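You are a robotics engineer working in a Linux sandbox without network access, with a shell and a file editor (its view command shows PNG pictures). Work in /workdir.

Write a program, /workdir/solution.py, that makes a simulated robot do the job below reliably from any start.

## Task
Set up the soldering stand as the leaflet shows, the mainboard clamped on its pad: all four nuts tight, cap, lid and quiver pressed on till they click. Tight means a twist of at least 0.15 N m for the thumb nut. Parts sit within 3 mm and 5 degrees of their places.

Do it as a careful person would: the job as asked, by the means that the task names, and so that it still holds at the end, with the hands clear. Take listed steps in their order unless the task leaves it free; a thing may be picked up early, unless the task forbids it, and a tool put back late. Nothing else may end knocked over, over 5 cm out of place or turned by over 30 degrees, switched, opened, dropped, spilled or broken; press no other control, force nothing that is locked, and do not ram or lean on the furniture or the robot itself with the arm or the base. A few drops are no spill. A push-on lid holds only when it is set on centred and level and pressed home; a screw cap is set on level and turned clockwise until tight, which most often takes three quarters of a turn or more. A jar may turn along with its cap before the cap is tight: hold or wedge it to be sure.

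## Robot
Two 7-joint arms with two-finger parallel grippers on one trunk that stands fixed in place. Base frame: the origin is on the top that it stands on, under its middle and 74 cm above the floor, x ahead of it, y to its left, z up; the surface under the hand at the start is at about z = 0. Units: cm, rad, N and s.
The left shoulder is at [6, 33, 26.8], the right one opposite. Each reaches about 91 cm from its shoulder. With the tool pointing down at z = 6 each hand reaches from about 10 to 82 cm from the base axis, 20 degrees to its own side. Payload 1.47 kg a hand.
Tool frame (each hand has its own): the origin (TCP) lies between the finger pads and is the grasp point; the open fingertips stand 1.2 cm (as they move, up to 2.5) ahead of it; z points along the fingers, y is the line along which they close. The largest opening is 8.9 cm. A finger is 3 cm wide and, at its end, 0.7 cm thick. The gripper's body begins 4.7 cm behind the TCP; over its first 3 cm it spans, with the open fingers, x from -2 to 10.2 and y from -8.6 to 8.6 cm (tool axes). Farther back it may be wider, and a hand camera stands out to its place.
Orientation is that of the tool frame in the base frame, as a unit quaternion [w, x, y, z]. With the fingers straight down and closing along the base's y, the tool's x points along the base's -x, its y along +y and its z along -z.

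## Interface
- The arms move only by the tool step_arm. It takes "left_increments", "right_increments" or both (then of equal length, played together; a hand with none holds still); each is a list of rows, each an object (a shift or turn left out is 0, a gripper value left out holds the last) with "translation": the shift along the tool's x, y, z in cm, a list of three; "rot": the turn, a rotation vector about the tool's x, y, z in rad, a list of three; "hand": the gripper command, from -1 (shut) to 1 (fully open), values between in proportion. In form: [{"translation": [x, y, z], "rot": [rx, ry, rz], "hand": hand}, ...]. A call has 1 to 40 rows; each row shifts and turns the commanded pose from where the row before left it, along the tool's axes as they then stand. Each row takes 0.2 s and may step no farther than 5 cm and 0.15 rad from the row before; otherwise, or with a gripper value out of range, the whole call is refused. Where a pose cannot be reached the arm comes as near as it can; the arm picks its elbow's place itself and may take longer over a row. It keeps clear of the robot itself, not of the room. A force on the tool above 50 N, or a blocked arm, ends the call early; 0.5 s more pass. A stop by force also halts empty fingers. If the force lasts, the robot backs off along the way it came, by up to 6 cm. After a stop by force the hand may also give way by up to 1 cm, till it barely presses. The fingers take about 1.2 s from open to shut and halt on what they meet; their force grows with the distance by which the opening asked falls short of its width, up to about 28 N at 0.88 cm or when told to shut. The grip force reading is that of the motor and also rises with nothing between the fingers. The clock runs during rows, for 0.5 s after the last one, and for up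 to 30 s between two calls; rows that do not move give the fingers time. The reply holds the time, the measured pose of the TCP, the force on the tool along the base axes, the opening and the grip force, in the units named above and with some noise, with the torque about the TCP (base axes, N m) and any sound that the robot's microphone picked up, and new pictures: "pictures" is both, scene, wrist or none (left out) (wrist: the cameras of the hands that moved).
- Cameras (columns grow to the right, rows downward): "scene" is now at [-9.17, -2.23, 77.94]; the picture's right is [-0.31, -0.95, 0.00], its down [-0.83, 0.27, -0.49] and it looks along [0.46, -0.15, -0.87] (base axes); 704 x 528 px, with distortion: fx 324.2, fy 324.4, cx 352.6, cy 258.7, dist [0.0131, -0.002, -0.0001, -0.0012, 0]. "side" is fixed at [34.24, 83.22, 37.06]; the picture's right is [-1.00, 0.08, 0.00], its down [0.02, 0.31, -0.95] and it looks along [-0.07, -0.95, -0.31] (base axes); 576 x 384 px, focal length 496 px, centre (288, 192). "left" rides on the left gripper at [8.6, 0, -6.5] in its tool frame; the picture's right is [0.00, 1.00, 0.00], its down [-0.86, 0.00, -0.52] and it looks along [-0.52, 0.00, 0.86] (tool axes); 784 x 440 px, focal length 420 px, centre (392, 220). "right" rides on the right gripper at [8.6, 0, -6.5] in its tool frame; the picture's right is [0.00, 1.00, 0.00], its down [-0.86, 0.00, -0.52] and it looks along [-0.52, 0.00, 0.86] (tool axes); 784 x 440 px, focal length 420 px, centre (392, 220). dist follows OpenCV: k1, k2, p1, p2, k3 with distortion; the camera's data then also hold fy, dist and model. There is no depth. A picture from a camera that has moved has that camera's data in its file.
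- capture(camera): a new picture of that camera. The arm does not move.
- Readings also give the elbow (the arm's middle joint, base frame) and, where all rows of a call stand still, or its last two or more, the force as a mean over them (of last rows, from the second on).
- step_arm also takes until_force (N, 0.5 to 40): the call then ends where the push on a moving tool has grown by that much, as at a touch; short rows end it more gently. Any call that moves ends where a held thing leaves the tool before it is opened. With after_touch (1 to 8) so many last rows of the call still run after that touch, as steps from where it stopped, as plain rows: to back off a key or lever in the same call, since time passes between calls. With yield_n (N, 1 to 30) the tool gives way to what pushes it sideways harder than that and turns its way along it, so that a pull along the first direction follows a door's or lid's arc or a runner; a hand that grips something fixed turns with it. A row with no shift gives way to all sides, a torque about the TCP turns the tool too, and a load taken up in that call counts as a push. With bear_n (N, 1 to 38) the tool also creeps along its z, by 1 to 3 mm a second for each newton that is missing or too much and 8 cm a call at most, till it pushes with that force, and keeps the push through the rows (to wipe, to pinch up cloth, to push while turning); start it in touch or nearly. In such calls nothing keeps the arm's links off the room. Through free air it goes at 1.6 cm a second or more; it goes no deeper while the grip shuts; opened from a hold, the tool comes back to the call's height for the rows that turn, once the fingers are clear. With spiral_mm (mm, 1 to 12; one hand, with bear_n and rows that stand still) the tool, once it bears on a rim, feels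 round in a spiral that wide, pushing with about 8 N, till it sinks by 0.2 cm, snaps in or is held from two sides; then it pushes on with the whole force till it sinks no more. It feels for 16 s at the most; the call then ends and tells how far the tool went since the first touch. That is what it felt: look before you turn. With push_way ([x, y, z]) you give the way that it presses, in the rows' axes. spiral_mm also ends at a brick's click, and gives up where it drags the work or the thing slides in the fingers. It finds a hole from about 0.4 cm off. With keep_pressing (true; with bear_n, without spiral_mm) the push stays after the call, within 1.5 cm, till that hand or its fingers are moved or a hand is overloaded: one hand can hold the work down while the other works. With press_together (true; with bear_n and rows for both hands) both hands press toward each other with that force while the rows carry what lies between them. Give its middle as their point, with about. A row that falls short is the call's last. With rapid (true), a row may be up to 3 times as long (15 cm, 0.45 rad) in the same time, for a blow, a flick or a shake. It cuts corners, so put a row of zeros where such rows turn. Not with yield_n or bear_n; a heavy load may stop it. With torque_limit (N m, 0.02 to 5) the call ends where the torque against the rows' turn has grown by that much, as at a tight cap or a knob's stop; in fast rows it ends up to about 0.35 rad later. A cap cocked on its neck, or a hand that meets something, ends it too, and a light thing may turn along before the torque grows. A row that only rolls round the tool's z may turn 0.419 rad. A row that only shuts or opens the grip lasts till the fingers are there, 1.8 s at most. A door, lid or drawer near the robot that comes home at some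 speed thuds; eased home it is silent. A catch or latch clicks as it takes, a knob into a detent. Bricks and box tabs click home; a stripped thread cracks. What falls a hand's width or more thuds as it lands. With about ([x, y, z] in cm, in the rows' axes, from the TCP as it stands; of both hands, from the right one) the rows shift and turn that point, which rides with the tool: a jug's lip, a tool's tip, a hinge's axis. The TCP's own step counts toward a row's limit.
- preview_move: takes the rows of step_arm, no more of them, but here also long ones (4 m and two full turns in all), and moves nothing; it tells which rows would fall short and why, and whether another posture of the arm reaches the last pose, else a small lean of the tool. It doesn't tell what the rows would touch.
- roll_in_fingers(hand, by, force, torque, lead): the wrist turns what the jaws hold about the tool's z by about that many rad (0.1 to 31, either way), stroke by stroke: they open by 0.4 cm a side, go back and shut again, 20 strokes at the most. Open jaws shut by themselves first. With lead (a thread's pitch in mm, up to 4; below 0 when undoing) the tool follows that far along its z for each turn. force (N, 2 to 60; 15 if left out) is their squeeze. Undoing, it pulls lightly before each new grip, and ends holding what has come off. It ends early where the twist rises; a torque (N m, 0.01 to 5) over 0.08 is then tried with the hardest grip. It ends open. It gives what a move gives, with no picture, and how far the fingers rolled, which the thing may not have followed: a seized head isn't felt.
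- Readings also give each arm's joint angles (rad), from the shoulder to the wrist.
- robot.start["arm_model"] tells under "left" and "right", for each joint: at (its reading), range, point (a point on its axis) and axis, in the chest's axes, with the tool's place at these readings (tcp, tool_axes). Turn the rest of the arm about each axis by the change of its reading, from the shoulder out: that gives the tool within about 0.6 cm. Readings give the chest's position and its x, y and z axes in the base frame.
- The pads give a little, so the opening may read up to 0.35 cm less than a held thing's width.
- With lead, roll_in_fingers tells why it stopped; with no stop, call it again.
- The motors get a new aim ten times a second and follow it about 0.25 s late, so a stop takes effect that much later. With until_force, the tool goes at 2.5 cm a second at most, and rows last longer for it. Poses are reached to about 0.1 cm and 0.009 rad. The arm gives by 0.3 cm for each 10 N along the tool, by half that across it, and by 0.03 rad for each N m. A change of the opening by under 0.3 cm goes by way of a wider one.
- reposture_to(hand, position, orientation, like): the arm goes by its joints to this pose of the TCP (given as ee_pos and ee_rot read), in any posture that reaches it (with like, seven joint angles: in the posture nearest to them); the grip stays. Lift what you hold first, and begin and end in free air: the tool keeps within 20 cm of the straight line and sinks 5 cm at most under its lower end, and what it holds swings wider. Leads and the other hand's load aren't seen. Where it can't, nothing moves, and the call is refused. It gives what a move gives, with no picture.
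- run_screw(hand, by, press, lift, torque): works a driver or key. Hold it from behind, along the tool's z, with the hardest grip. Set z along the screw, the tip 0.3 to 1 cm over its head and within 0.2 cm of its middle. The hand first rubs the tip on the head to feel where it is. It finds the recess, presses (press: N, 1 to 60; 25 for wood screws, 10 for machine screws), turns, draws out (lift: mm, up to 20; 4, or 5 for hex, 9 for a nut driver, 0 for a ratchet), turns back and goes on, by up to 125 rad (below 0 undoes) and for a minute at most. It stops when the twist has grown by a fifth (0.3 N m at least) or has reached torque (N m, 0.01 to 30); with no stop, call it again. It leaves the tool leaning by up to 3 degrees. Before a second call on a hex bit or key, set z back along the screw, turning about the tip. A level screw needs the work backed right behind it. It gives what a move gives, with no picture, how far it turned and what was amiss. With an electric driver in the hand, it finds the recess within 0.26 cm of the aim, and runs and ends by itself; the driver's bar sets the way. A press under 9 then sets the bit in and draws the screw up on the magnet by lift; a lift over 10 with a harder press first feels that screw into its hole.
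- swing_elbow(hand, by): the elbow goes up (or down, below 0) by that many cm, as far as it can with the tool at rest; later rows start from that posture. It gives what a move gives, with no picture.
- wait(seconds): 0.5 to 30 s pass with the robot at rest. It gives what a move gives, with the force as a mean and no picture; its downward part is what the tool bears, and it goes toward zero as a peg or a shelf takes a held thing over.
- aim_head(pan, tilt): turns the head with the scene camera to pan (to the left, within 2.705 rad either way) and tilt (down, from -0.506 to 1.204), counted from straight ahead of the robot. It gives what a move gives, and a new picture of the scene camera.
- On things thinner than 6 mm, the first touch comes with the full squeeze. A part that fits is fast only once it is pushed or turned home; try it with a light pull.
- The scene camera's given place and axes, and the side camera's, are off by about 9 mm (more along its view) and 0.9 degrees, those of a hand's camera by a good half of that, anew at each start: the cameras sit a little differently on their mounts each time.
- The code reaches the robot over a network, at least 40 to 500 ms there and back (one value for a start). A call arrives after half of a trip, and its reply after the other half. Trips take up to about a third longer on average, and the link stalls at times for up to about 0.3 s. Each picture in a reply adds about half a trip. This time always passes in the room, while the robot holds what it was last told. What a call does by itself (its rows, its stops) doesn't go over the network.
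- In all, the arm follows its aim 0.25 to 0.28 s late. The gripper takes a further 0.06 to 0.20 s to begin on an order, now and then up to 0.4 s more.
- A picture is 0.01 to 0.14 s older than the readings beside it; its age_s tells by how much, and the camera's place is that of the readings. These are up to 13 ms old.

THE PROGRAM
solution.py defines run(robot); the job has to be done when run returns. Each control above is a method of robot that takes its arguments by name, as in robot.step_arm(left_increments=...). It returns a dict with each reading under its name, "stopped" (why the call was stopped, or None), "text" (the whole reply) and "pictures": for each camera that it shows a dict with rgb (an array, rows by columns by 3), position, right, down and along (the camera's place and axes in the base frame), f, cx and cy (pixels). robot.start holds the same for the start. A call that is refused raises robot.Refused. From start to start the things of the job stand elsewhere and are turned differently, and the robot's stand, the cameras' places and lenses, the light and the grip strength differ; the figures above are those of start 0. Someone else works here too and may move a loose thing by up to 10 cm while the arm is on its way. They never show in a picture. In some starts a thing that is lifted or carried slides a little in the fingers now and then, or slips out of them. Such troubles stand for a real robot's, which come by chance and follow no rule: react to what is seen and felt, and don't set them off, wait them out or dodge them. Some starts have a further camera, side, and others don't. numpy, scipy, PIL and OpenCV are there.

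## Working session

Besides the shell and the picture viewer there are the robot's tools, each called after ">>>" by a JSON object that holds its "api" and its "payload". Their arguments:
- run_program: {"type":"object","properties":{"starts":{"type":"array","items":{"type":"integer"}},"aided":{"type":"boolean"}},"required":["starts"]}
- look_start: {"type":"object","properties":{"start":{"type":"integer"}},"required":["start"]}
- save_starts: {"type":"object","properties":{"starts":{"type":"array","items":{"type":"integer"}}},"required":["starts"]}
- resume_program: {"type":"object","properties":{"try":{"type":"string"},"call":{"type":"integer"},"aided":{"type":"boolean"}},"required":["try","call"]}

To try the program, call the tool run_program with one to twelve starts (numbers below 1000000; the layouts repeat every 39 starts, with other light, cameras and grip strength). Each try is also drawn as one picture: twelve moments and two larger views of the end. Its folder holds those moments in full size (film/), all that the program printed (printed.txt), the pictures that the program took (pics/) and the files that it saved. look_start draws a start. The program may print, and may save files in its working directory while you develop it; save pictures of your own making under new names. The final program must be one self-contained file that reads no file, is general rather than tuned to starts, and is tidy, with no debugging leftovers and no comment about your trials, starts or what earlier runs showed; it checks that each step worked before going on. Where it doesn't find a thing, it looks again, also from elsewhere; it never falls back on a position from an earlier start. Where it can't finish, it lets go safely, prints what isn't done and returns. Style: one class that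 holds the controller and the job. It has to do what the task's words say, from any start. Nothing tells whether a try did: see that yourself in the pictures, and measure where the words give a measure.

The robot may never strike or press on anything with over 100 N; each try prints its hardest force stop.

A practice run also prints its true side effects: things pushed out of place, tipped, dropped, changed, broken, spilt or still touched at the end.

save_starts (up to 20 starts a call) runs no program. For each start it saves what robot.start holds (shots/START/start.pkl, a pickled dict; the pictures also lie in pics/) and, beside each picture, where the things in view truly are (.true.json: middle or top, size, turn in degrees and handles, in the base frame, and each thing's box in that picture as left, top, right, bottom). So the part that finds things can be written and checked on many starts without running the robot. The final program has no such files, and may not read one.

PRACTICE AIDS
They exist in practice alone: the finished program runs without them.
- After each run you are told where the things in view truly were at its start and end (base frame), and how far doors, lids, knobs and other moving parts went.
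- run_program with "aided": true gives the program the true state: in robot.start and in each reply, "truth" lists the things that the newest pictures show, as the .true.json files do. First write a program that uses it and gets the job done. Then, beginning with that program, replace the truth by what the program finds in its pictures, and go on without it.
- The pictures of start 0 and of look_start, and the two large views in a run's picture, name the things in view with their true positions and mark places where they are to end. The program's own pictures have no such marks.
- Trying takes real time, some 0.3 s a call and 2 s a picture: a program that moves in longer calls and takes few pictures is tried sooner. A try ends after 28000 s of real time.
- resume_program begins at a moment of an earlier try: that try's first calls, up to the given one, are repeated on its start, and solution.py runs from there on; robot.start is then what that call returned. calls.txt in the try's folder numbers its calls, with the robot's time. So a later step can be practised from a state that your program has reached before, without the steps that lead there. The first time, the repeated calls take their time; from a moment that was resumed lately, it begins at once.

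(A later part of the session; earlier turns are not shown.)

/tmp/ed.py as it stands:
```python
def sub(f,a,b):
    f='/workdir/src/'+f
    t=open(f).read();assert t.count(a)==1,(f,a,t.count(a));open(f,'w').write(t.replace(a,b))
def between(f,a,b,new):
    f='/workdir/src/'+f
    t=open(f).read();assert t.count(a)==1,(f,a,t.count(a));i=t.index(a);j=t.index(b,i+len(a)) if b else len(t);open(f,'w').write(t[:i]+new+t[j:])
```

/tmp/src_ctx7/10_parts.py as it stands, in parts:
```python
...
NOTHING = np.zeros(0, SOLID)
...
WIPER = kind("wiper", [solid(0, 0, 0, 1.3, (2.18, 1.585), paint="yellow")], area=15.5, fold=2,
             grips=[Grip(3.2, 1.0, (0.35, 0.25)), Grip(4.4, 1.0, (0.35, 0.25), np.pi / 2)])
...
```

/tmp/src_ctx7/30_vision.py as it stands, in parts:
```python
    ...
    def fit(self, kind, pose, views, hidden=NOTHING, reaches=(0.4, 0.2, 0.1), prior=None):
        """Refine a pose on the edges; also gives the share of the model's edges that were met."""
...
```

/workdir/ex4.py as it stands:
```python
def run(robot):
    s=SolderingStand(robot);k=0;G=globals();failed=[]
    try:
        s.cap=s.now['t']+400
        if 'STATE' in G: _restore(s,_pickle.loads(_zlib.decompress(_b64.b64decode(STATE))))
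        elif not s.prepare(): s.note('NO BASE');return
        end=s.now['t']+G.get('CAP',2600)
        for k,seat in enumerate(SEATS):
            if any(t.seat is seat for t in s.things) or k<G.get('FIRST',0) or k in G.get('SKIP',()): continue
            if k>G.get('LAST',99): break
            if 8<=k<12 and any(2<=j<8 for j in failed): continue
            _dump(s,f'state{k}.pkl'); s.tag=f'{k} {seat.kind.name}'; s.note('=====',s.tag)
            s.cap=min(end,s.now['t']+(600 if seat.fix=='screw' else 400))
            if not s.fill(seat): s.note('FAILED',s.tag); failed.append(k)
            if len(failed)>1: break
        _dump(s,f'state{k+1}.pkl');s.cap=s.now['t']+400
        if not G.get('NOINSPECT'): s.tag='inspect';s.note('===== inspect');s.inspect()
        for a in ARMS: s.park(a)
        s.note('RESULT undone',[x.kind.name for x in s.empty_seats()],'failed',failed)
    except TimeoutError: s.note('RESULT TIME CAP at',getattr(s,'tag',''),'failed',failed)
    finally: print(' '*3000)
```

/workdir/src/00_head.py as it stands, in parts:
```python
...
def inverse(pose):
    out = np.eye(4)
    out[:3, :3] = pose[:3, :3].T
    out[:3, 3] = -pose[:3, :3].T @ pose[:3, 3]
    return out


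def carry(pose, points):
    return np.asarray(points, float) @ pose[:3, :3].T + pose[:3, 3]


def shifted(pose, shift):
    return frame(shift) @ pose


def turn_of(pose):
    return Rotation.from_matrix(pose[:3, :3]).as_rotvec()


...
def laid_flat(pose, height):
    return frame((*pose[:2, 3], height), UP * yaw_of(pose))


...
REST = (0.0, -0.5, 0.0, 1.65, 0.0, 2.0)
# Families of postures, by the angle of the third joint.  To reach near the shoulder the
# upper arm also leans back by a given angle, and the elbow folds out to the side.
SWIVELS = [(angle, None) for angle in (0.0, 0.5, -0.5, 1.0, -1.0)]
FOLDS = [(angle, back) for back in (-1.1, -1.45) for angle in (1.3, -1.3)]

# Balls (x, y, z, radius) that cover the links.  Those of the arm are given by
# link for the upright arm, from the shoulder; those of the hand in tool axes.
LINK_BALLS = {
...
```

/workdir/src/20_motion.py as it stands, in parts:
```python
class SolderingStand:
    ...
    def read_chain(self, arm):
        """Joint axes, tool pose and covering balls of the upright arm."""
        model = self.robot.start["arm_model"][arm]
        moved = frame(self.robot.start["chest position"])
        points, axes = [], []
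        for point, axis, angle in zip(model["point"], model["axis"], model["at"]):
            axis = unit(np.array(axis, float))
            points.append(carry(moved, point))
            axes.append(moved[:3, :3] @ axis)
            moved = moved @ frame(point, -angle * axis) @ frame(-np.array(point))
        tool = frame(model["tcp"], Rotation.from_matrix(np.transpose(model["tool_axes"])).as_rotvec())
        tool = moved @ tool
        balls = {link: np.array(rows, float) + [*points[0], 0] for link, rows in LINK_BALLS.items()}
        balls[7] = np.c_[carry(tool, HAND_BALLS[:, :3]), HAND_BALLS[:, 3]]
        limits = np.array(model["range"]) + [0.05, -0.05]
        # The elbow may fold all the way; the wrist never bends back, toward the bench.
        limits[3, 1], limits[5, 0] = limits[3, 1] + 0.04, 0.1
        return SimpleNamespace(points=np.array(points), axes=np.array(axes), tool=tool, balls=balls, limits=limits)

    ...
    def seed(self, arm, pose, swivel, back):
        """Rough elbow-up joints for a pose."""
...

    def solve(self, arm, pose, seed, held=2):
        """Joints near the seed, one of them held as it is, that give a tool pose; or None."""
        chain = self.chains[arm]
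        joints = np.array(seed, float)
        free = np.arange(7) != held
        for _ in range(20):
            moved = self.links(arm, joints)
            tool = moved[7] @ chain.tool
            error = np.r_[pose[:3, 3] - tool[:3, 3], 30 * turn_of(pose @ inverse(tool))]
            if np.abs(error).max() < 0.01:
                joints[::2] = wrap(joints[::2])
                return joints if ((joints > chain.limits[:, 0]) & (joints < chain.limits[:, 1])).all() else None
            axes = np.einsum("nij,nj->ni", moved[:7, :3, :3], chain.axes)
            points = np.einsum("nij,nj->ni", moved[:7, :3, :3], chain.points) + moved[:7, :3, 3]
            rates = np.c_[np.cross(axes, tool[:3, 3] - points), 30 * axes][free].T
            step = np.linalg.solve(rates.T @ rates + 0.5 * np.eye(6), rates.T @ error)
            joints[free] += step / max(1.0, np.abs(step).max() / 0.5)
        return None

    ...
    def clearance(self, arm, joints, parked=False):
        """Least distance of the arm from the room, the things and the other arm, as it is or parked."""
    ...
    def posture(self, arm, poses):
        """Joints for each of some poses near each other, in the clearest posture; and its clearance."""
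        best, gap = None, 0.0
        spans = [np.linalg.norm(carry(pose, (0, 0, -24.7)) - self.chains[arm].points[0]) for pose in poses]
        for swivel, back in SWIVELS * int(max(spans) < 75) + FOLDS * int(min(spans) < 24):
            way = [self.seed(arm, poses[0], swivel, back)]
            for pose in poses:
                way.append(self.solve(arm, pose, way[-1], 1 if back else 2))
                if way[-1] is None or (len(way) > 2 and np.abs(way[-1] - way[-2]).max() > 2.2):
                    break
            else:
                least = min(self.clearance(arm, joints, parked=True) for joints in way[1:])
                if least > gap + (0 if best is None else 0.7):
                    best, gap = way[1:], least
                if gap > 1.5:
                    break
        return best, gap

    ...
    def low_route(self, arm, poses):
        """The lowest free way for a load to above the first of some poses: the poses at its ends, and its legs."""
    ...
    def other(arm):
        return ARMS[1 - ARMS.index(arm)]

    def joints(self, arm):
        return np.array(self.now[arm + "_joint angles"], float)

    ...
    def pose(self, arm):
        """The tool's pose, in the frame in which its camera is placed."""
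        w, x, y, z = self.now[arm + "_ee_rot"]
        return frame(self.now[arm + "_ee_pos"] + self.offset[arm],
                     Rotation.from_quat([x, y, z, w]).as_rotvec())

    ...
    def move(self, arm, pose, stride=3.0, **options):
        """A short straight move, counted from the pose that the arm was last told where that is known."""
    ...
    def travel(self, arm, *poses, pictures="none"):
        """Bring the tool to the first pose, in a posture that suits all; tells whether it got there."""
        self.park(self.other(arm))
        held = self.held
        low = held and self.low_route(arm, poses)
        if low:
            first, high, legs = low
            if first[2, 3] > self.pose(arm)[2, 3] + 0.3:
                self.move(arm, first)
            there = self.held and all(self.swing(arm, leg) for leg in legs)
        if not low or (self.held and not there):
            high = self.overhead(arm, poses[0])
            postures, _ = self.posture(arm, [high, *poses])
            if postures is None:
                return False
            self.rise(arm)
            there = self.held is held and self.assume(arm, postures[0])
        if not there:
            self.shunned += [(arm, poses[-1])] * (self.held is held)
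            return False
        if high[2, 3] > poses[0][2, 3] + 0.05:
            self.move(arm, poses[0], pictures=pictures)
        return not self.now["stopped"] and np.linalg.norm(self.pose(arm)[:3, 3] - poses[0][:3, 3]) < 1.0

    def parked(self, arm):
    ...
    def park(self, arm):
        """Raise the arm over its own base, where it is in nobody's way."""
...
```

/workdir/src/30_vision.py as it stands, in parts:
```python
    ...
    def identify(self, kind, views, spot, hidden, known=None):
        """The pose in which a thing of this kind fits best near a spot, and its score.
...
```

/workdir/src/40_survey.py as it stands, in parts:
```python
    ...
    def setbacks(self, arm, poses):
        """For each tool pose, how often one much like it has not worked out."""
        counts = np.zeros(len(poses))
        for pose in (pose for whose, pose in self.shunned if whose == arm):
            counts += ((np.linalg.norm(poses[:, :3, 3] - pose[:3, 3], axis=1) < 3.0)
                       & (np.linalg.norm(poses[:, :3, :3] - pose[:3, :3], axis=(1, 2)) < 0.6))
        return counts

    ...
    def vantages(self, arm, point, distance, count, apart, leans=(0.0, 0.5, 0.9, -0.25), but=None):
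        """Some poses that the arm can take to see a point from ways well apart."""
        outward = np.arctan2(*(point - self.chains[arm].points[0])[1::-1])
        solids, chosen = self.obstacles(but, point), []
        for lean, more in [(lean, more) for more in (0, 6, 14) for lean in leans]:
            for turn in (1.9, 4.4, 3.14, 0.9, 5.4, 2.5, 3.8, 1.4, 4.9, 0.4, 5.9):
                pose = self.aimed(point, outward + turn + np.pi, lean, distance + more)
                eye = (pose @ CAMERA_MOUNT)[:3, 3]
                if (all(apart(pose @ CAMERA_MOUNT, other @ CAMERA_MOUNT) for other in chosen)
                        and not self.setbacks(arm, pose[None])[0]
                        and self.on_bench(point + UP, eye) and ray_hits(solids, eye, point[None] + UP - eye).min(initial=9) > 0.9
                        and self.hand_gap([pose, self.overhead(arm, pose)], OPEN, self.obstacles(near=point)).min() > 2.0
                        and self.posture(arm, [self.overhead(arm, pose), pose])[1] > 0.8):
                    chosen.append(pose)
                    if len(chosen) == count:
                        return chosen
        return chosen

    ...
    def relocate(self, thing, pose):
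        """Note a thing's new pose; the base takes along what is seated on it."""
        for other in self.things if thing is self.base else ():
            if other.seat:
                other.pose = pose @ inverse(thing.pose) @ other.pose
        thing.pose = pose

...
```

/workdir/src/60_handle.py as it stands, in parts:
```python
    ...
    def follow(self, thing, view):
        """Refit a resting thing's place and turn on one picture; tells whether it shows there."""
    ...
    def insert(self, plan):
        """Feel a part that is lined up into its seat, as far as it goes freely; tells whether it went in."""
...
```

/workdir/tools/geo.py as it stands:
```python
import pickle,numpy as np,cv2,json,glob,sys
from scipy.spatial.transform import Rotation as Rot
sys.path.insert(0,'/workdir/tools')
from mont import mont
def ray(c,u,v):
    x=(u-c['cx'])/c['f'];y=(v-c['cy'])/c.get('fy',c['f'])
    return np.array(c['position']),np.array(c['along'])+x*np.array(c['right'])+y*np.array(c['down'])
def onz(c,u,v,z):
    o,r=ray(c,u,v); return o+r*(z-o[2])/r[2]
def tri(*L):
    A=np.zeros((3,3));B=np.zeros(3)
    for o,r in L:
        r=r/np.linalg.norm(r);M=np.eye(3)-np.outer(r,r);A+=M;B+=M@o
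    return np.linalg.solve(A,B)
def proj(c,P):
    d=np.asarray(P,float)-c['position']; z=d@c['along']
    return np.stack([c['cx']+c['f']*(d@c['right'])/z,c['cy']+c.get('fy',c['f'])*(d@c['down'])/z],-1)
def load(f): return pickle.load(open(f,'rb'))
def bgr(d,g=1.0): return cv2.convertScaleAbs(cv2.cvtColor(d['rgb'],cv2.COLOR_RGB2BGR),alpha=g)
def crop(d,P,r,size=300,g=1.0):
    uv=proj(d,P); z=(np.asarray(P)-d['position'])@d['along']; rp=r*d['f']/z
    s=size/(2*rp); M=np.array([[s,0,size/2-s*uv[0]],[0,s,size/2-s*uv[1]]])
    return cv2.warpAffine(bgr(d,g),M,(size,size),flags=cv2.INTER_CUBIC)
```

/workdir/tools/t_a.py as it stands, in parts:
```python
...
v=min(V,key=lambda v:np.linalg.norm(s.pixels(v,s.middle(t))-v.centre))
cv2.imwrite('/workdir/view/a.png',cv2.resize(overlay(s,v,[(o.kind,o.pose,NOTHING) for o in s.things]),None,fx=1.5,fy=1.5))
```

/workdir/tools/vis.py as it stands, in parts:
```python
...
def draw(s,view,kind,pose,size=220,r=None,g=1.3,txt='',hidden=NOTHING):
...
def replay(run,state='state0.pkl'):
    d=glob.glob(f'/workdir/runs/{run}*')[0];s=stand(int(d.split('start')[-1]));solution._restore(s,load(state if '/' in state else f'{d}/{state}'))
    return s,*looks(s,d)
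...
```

```bash
cd /workdir/tools; cat > z3.py <<'E'
from ed import *
between('00_head.py',"# Families of postures","\n# Balls (x, y",'''# Families of postures, by the angle of the third joint.  To reach near the shoulder the
# upper arm also leans back by a given angle, and the elbow folds out to the side.
SWIVELS = [(angle, None) for angle in (0.0, 0.5, -0.5, 1.0, -1.0)]
FOLDS = [(-1.3, back) for back in (-1.0, -1.25, -1.5)]
''')
f='20_motion.py'
sub(f,"""        # The elbow may fold all the way; the wrist never bends back, toward the bench.
        limits[3, 1], limits[5, 0] = limits[3, 1] + 0.04, 0.1
""","""        # The wrist is never to bend back, toward the bench.
        limits[5, 0] = 0.1
""")
sub(f,'''"""Joints near the seed, one of them held as it is, that give a tool pose; or None."""''','''"""Joints near the seed that give a tool pose, or None; one of them may be held as it is."""''')
sub(f,"def solve(self, arm, pose, seed, held=2):","def solve(self, arm, pose, seed, held=None):")
sub(f,"0.5 * np.eye(6), rates.T @ error)","0.5 * np.eye(free.sum()), rates.T @ error)")
between(f,"            way = [self.seed(arm, poses[0], swivel, back)]","                if gap > 1.5:",'''            way = [self.solve(arm, poses[-1], self.seed(arm, poses[-1], swivel, back), 1 if back else 2)]
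            while way[0] is not None and len(way) < len(poses):
                way.insert(0, self.solve(arm, poses[-1 - len(way)], way[0]))
            # With the upper arm leaning back, an elbow turned inward would meet the robot's body.
            if (way[0] is not None and np.abs(np.diff(way, axis=0)).max(initial=0) < 2.2
                    and not any(joints[1] < -0.95 and joints[2] > 0.2 for joints in way)):
                least = min(self.clearance(arm, joints, parked=True) for joints in way)
                least = min(least, 1.0) if back else least
                if least > gap + (0 if best is None else 0.7):
                    best, gap = way, least
''')
sub(f,"""        self.park(self.other(arm))
        held = self.held
        low = held and self.low_route(arm, poses)
""","""        self.park(self.other(arm))
        held = self.held
        if self.approach(arm, poses, pictures):
            return True
        self.shunned += [(arm, poses[-1])] * (self.held is held)
        return False

    def approach(self, arm, poses, pictures):
        held = self.held
        low = held and self.low_route(arm, poses)
""")
sub(f,"""        if not there:
            self.shunned += [(arm, poses[-1])] * (self.held is held)
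            return False
        if high[2, 3] > poses[0][2, 3] + 0.05:
            self.move(arm, poses[0], pictures=pictures)
        return not self.now["stopped"] and np.linalg.norm(self.pose(arm)[:3, 3] - poses[0][:3, 3]) < 1.0
""","""        if there and high[2, 3] > poses[0][2, 3] + 0.05:
            self.move(arm, poses[0], pictures=pictures)
        return bool(there) and not self.now["stopped"] and np.linalg.norm((self.pose(arm) - poses[0])[:3, 3]) < 1.0
""")
sub('40_survey.py',"""            counts += ((np.linalg.norm(poses[:, :3, 3] - pose[:3, 3], axis=1) < 3.0)
                       & (np.linalg.norm(poses[:, :3, :3] - pose[:3, :3], axis=(1, 2)) < 0.6))
""","""            alike = np.linalg.norm(poses[:, :3, :3] - pose[:3, :3], axis=(1, 2)) < 0.6
            counts += (np.linalg.norm(poses[:, :3, 3] - pose[:3, 3], axis=1) < 3.0) * np.where(alike, 1.0, 0.3)
""")
sub('40_survey.py',"and not self.setbacks(arm, pose[None])[0]","and self.setbacks(arm, pose[None])[0] < 0.9")
E
python3 z3.py; cd ..; ./mk.sh ex4.py; cd tools; cat > z2.py <<'E'
from vis import *
import re
S=[float(m[1]) for f in glob.glob('/workdir/runs/014*/printed.txt') for m in re.finditer(r'follow base .* ([\d.]+)\n',open(f).read())]
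print(np.sort(S))
rng=np.random.default_rng(0)
for run,k in (('014_start85',12),('014_start85',14),('014_start98',13),('014_start98',18),('014_start103',16),('014_start99',0)):
    s,L,view=replay(run,f'state{k}.pkl');s.note=lambda *a:out.append(a[-1]);out=[]
    i=[i for i,l in enumerate(L) if l['caller']=='line_up' and l['tag'].startswith(f'{k} ')][0];v=view(i);P=s.base.pose.copy()
    for d in (0,.5,.5,1,1,2,2,3,3,5,5,8):
        a=rng.random()*6.28;s.relocate(s.base,shifted(P,(d*np.cos(a),d*np.sin(a),0)));s.follow(s.base,v);out[-1]=f"{out[-1]}"+('*' if np.linalg.norm((s.base.pose-P)[:3,3])<.2 else '')
    print(run,k,*out)
E
python3 z2.py; cd ..; python3 tools/lg.py 014_start99 390 590 . 30
```

```text
[0.49 0.5  0.52 0.54 0.55 0.57 0.58 0.58 0.58 0.58 0.59 0.59 0.59 0.6  0.6  0.6  0.6  0.61 0.61 0.62 0.63 0.63 0.63 0.63 0.64 0.64 0.64 0.65 0.65 0.66 0.66
 0.66 0.67 0.68 0.68 0.69 0.69 0.69 0.69 0.69 0.7  0.7  0.7  0.7  0.7  0.7  0.71 0.71 0.71 0.71 0.71 0.72 0.72 0.72 0.72 0.73 0.73 0.74 0.74 0.74 0.74 0.75
 0.75 0.75 0.76 0.77 0.77 0.78 0.78 0.78 0.78 0.79 0.79 0.8  0.8  0.81 0.81 0.81 0.82 0.85 0.86]
014_start85 12 0.44* 0.41 0.45 0.19 0.11 0.1 0.1 0.07 0.1 0.04 0.06 0.32
014_start85 14 0.53* 0.36 0.53* 0.16 0.19 0.15 0.11 0.07 0.1 0.18 0.17 0.15
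014_start98 13 0.53* 0.36 0.4 0.38 0.32 0.15 0.23 0.17 0.09 0.13 0.18 0.18
014_start98 18 0.55* 0.34 0.56* 0.2 0.21 0.17 0.15 0.24 0.18 0.13 0.23 0.18
014_start103 16 0.6* 0.45 0.6* 0.38 0.24 0.29 0.2 0.11 0.15 0.24 0.15 0.16
014_start99 0 0.45* 0.45 0.26 0.16 0.27 0.08 0.15 0.04 0.1 0.14 0.12 0.06
391#174 follow cap [-.03 . .] .0 .81
391#174 ===== 15 wiper
404#181 locate wiper [34.89 -37.59 .12] 1 .91
404#181 plan wiper right direct .3 [. . 3.11] lean 0 slants [0,0] to [35.8 15.2 1.1] 0 
410#185 follow wiper [. . -.] .005 .86
418#189 hold wiper [-.04 -.01 2.47] change [-.06 -.01 -.] [. -.012 -.008] .85
428#193 hold wiper [.02 -.01 2.52] change [.06 -. .05] [-. -.011 .003] .44
428#193 follow base [.06 -.03 -.02] .002 .69
431#195  short [.03 .12 .8] [-.8,-.8,.4] T
433#196  short [.06 .13 .79] [-.7,.3,.3] T
450#197  short [.06 . .35] [-1.9,-.4,10.3] 
452#198  short [.09 -.07 .35] [-.9,.4,.4] T
456#202 hold wiper [.07 -.01 2.57] change [.05 -.01 .05] [-. -.016 .005] .56
456#202 follow base [-.02 -.02 .] -.001 .68
460#204  short [.09 . .76] [-.1,.1,.1] T
462#205  short [-.01 .03 .35] [-.3,-.6,.7] T
479#206  short [.02 -.14 .39] [.4,3.9,7.7] 
481#207  short [.02 -.12 .39] [-.9,.1,1.3] T
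486#211 hold wiper [.13 -.02 2.62] change [.06 -. .05] [-. -.017 -.008] .73
486#211 follow base [-. .01 -.01] -.001 .69
489#213  short [.07 .19 .76] [.0,.2,-.7] T
491#214  short [-.01 -.02 .38] [1.1,.7,1.0] T
508#215  short [-.07 .05 .33] [3.0,-3.3,8.9] 
510#216  short [-.06 .1 .35] [.8,-1.0,1.1] T
542#230 locate wiper [35. -37.47 .06] 0 .93
542#230 plan wiper right direct .3 [. . 3.11] lean 0 slants [0,0] to [35.8 15.1 1.1] 0 
546#233 follow wiper [.01 .05 .] .006 .89
554#236 hold wiper [-.09 -.01 2.46] change [-.03 -.01 .] [-. -.012 -.006] .86
562#240 hold wiper [-.1 -.01 2.47] change [-. . .] [-. -.003 -.002] .85
562#240 follow base [.01 .02 .03] .001 .69
... 35
```

```bash
cd /workdir/tools; cat > z2.py <<'E'
from vis import *
s,L,view=replay('014_start99','state15.pkl');k=WIPER;ims=[]
I=[i for i,l in enumerate(L) if l['call'] in (189,193,202,211)]
t=[t for t in s.things if t.kind is k][0]
v=view(I[0]);p=s.identify(k,[v],np.array([34.89,-37.59,.7]),NOTHING,known=t.pose)[0]
p=s.fit(k,laid_flat(p,s.level),[v],prior=(laid_flat(p,s.level),np.eye(4),np.array([0,0,1e5,1e6,1e6,0])))[0];H=inverse(v.tool)@p
for i in I:
    v=view(i);e=v.tool@H;R=[]
    for x in (-.4,0,.4):
      for z in (0,.4,.8):
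        st=shifted(e,v.tool[:3,:3]@[x,0,z]);q,m=s.fit(k,st,[v],NOTHING,(.25,.15,.1,.07),(st,v.tool,np.array([30,2e3,30,1e5,3e2,1e3])))
        R.append((round(m,2),(carry(inverse(v.tool)@q,k.middle)-carry(H,k.middle)).round(2),turn_of(inverse(v.tool)@q@inverse(H)).round(3),q))
    R.sort(key=lambda r:-r[0]);print(L[i]['call'],*[r[:3] for r in R[:2]]);ims.append(draw(s,v,k,R[0][3],300))
cv2.imwrite('/workdir/view/a.png',np.hstack(ims))
E
python3 z2.py; cd ..; python3 tools/lg.py 014_start99 676 1000 . 50
```

```text
189 (np.float64(0.85), array([-0.05, -0.  ,  0.05]), array([-0.  , -0.02,  0.  ])) (np.float64(0.85), array([-0.  , -0.  ,  0.01]), array([-0.  , -0.02,  0.  ]))
193 (np.float64(0.85), array([ 0.04, -0.01,  0.44]), array([-0.  , -0.02,  0.01])) (np.float64(0.85), array([ 0.05, -0.01,  0.42]), array([-0.  , -0.02,  0.01]))
202 (np.float64(0.86), array([ 0.04, -0.01,  0.42]), array([-0.  , -0.02,  0.01])) (np.float64(0.86), array([ 0.06, -0.01,  0.39]), array([-0.  , -0.02,  0.01]))
211 (np.float64(0.86), array([ 0.03, -0.01,  0.43]), array([-0.  , -0.03,  0.01])) (np.float64(0.86), array([ 0.06, -0.01,  0.4 ]), array([-0.  , -0.02,  0.01]))
676#289 follow lid [-.04 .05 -.] -.0 .84
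676#289 ===== 18 quiver
690#297 locate quiver [19.06 -27.83 1.49] 79 .68
690#297 plan quiver right detour 2.58 [-3.1 . .29] lean 110 slants [31,31] to [11.2 -14.6 1.5] 79 
702#300 ODD travel<seize<attempt<fill<ru None right hand out of reach,approached as far as the arm can: row 3 (row 3: the arm would meet the robot's body; short by 1.8 cm and .0 rad)
710#306 locate quiver [19.06 -27.85 1.42] 79 .7
710#306 plan quiver right detour 2.63 [-3.1 . .29] lean 110 slants [31,31] to [11.2 -14.6 1.5] 79 
722#309 ODD travel<seize<attempt<fill<ru None right hand out of reach,approached as far as the arm can: row 3 (row 3: the arm would meet the robot's body; short by 1.6 cm and .0 rad)
731#315 locate quiver [19.06 -27.86 1.42] 79 .71
731#315 plan quiver right detour 2.63 [-3.1 . .29] lean 110 slants [31,31] to [11.2 -14.6 1.5] 79 
741#317 ODD travel<seize<attempt<fill<ru None right hand out of reach,approached as far as the arm can: row 3 (row 3: the arm would meet the robot's body; short by 1.6 cm and .0 rad)
750#323 locate quiver [19.06 -27.81 1.49] 79 .68
750#323 plan quiver right detour 2.64 [-3.1 . .29] lean 110 slants [31,31] to [11.2 -14.6 1.5] 79 
761#325 ODD travel<seize<attempt<fill<ru None right hand out of reach,approached as far as the arm can: row 3 (row 3: the arm would meet the robot's body; short by 1.9 cm and .0 rad)
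770#331 locate quiver [19.08 -27.82 1.51] 79 .71
770#331 plan quiver left detour 2.56 [2.15 -. .84] lean 100 slants [21,21] to [38.7 54.5 1.5] 79 
784#336 follow quiver [.06 -.05 -.] -.003 .78
812#349 locate quiver [19.12 -27.93 1.44] 79 .66
812#349 plan quiver right detour 2.69 [-3.1 . .29] lean 110 slants [31,31] to [11.2 -14.6 1.4] 79 
825#353 ODD travel<seize<attempt<fill<ru None right hand out of reach,approached as far as the arm can: row 3 (row 3: the arm would meet the robot's body; short by 1.6 cm and .0 rad)
834#359 locate quiver [19.03 -27.88 1.49] 79 .68
834#359 plan quiver right detour 2.63 [-3.1 . .29] lean 110 slants [31,31] to [11.2 -14.6 1.5] 79 
844#361 ODD travel<seize<attempt<fill<ru None right hand out of reach,approached as far as the arm can: row 3 (row 3: the arm would meet the robot's body; short by 1.5 cm and .0 rad)
853#367 locate quiver [19.03 -27.86 1.49] 79 .69
853#367 plan quiver right detour 2.61 [-3.1 . .29] lean 110 slants [31,31] to [11.2 -14.6 1.5] 79 
864#370 ODD travel<seize<attempt<fill<ru None right hand out of reach,approached as far as the arm can: row 3 (row 3: the arm would meet the robot's body; short by 1.6 cm and .0 rad)
864#370 FAILED 18 quiver
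864#370 ===== 19 iron
874#375 locate iron [42.88 -28.47 2.13] 90 .79
874#375 plan iron left direct 3.96 [-11.01 . 4.87] lean 75 slants [15,51] to [28.2 20.2 3.] 25 
886#380 follow iron [.09 -.05 -.] -.0 .76
894#384 hold iron [-.48 .01 1.99] change [-.02 .01 -.] [-. -.001 -.002] .75
904#389 hold iron [-.49 -. 1.99] change [-.01 -.01 .] [-.001 .002 -.003] .72
904#389 follow base [.05 -.07 .] -.002 .61
913#391  short [-.16 -.01 -.07] [.0,-.1,.2] 
914#392 ODD grip<let_go<finish<attempt<f None heard: thud
916#393 follow iron [.1 .05 .] -.001 .21
916#393 follow base [-. . .02] .002 .72
916#393 follow iron [.13 .09 .] -.002 .19
916#393 follow base [-. . .01] -.0 .72
928#399 examine iron [-.13 .06 .09] .9 .31
940#403 locate iron [48.25 22.87 .78] 89 .58
940#403 plan iron
961#408 locate bar [44.31 35.4 1.36] 3 .86
978#414 locate bar [48.94 35.4 1.41] 3 .86
995#420 RESULT TIME CAP at 19 iron failed [18]
```

```bash
cd /workdir; wc -l src/*; cat mk.sh; cat ex4.py
```

```text
   123 src/00_head.py
   299 src/10_parts.py
   445 src/20_motion.py
   361 src/30_vision.py
   234 src/40_survey.py
   155 src/50_plan.py
   344 src/60_handle.py
    55 src/90_dev.py
  2016 total
#!/bin/bash
# mk.sh tail [state.pkl] [python line] : dev build, maybe with an embedded state
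cd /workdir; cat src/90_dev.py $1 > /tmp/tail.py
if [ -n "$2" ]; then python3 -c "
import sys,zlib,base64,pickle
b=open('$2','rb').read();print('STATE=',base64.b64encode(zlib.compress(b)),file=open('/tmp/tail.py','a'));print('resume at call',pickle.loads(b)['call'])"; fi
echo "$3" >> /tmp/tail.py; ./build.sh /tmp/tail.py; python3 -c "import solution"
def run(robot):
    s=SolderingStand(robot);k=0;G=globals();failed=[]
    try:
        s.cap=s.now['t']+400
        if 'STATE' in G: _restore(s,_pickle.loads(_zlib.decompress(_b64.b64decode(STATE))))
        elif not s.prepare(): s.note('NO BASE');return
        end=s.now['t']+G.get('CAP',2600)
        for k,seat in enumerate(SEATS):
            if any(t.seat is seat for t in s.things) or k<G.get('FIRST',0) or k in G.get('SKIP',()): continue
            if k>G.get('LAST',99): break
            if 8<=k<12 and any(2<=j<8 for j in failed): continue
            _dump(s,f'state{k}.pkl'); s.tag=f'{k} {seat.kind.name}'; s.note('=====',s.tag)
            s.cap=min(end,s.now['t']+(600 if seat.fix=='screw' else 400))
            if not s.fill(seat): s.note('FAILED',s.tag); failed.append(k)
            if len(failed)>1: break
        _dump(s,f'state{k+1}.pkl');s.cap=s.now['t']+400
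        if not G.get('NOINSPECT'): s.tag='inspect';s.note('===== inspect');s.inspect()
        for a in ARMS: s.park(a)
        s.note('RESULT undone',[x.kind.name for x in s.empty_seats()],'failed',failed)
    except TimeoutError: s.note('RESULT TIME CAP at',getattr(s,'tag',''),'failed',failed)
    finally: print(' '*3000)
```

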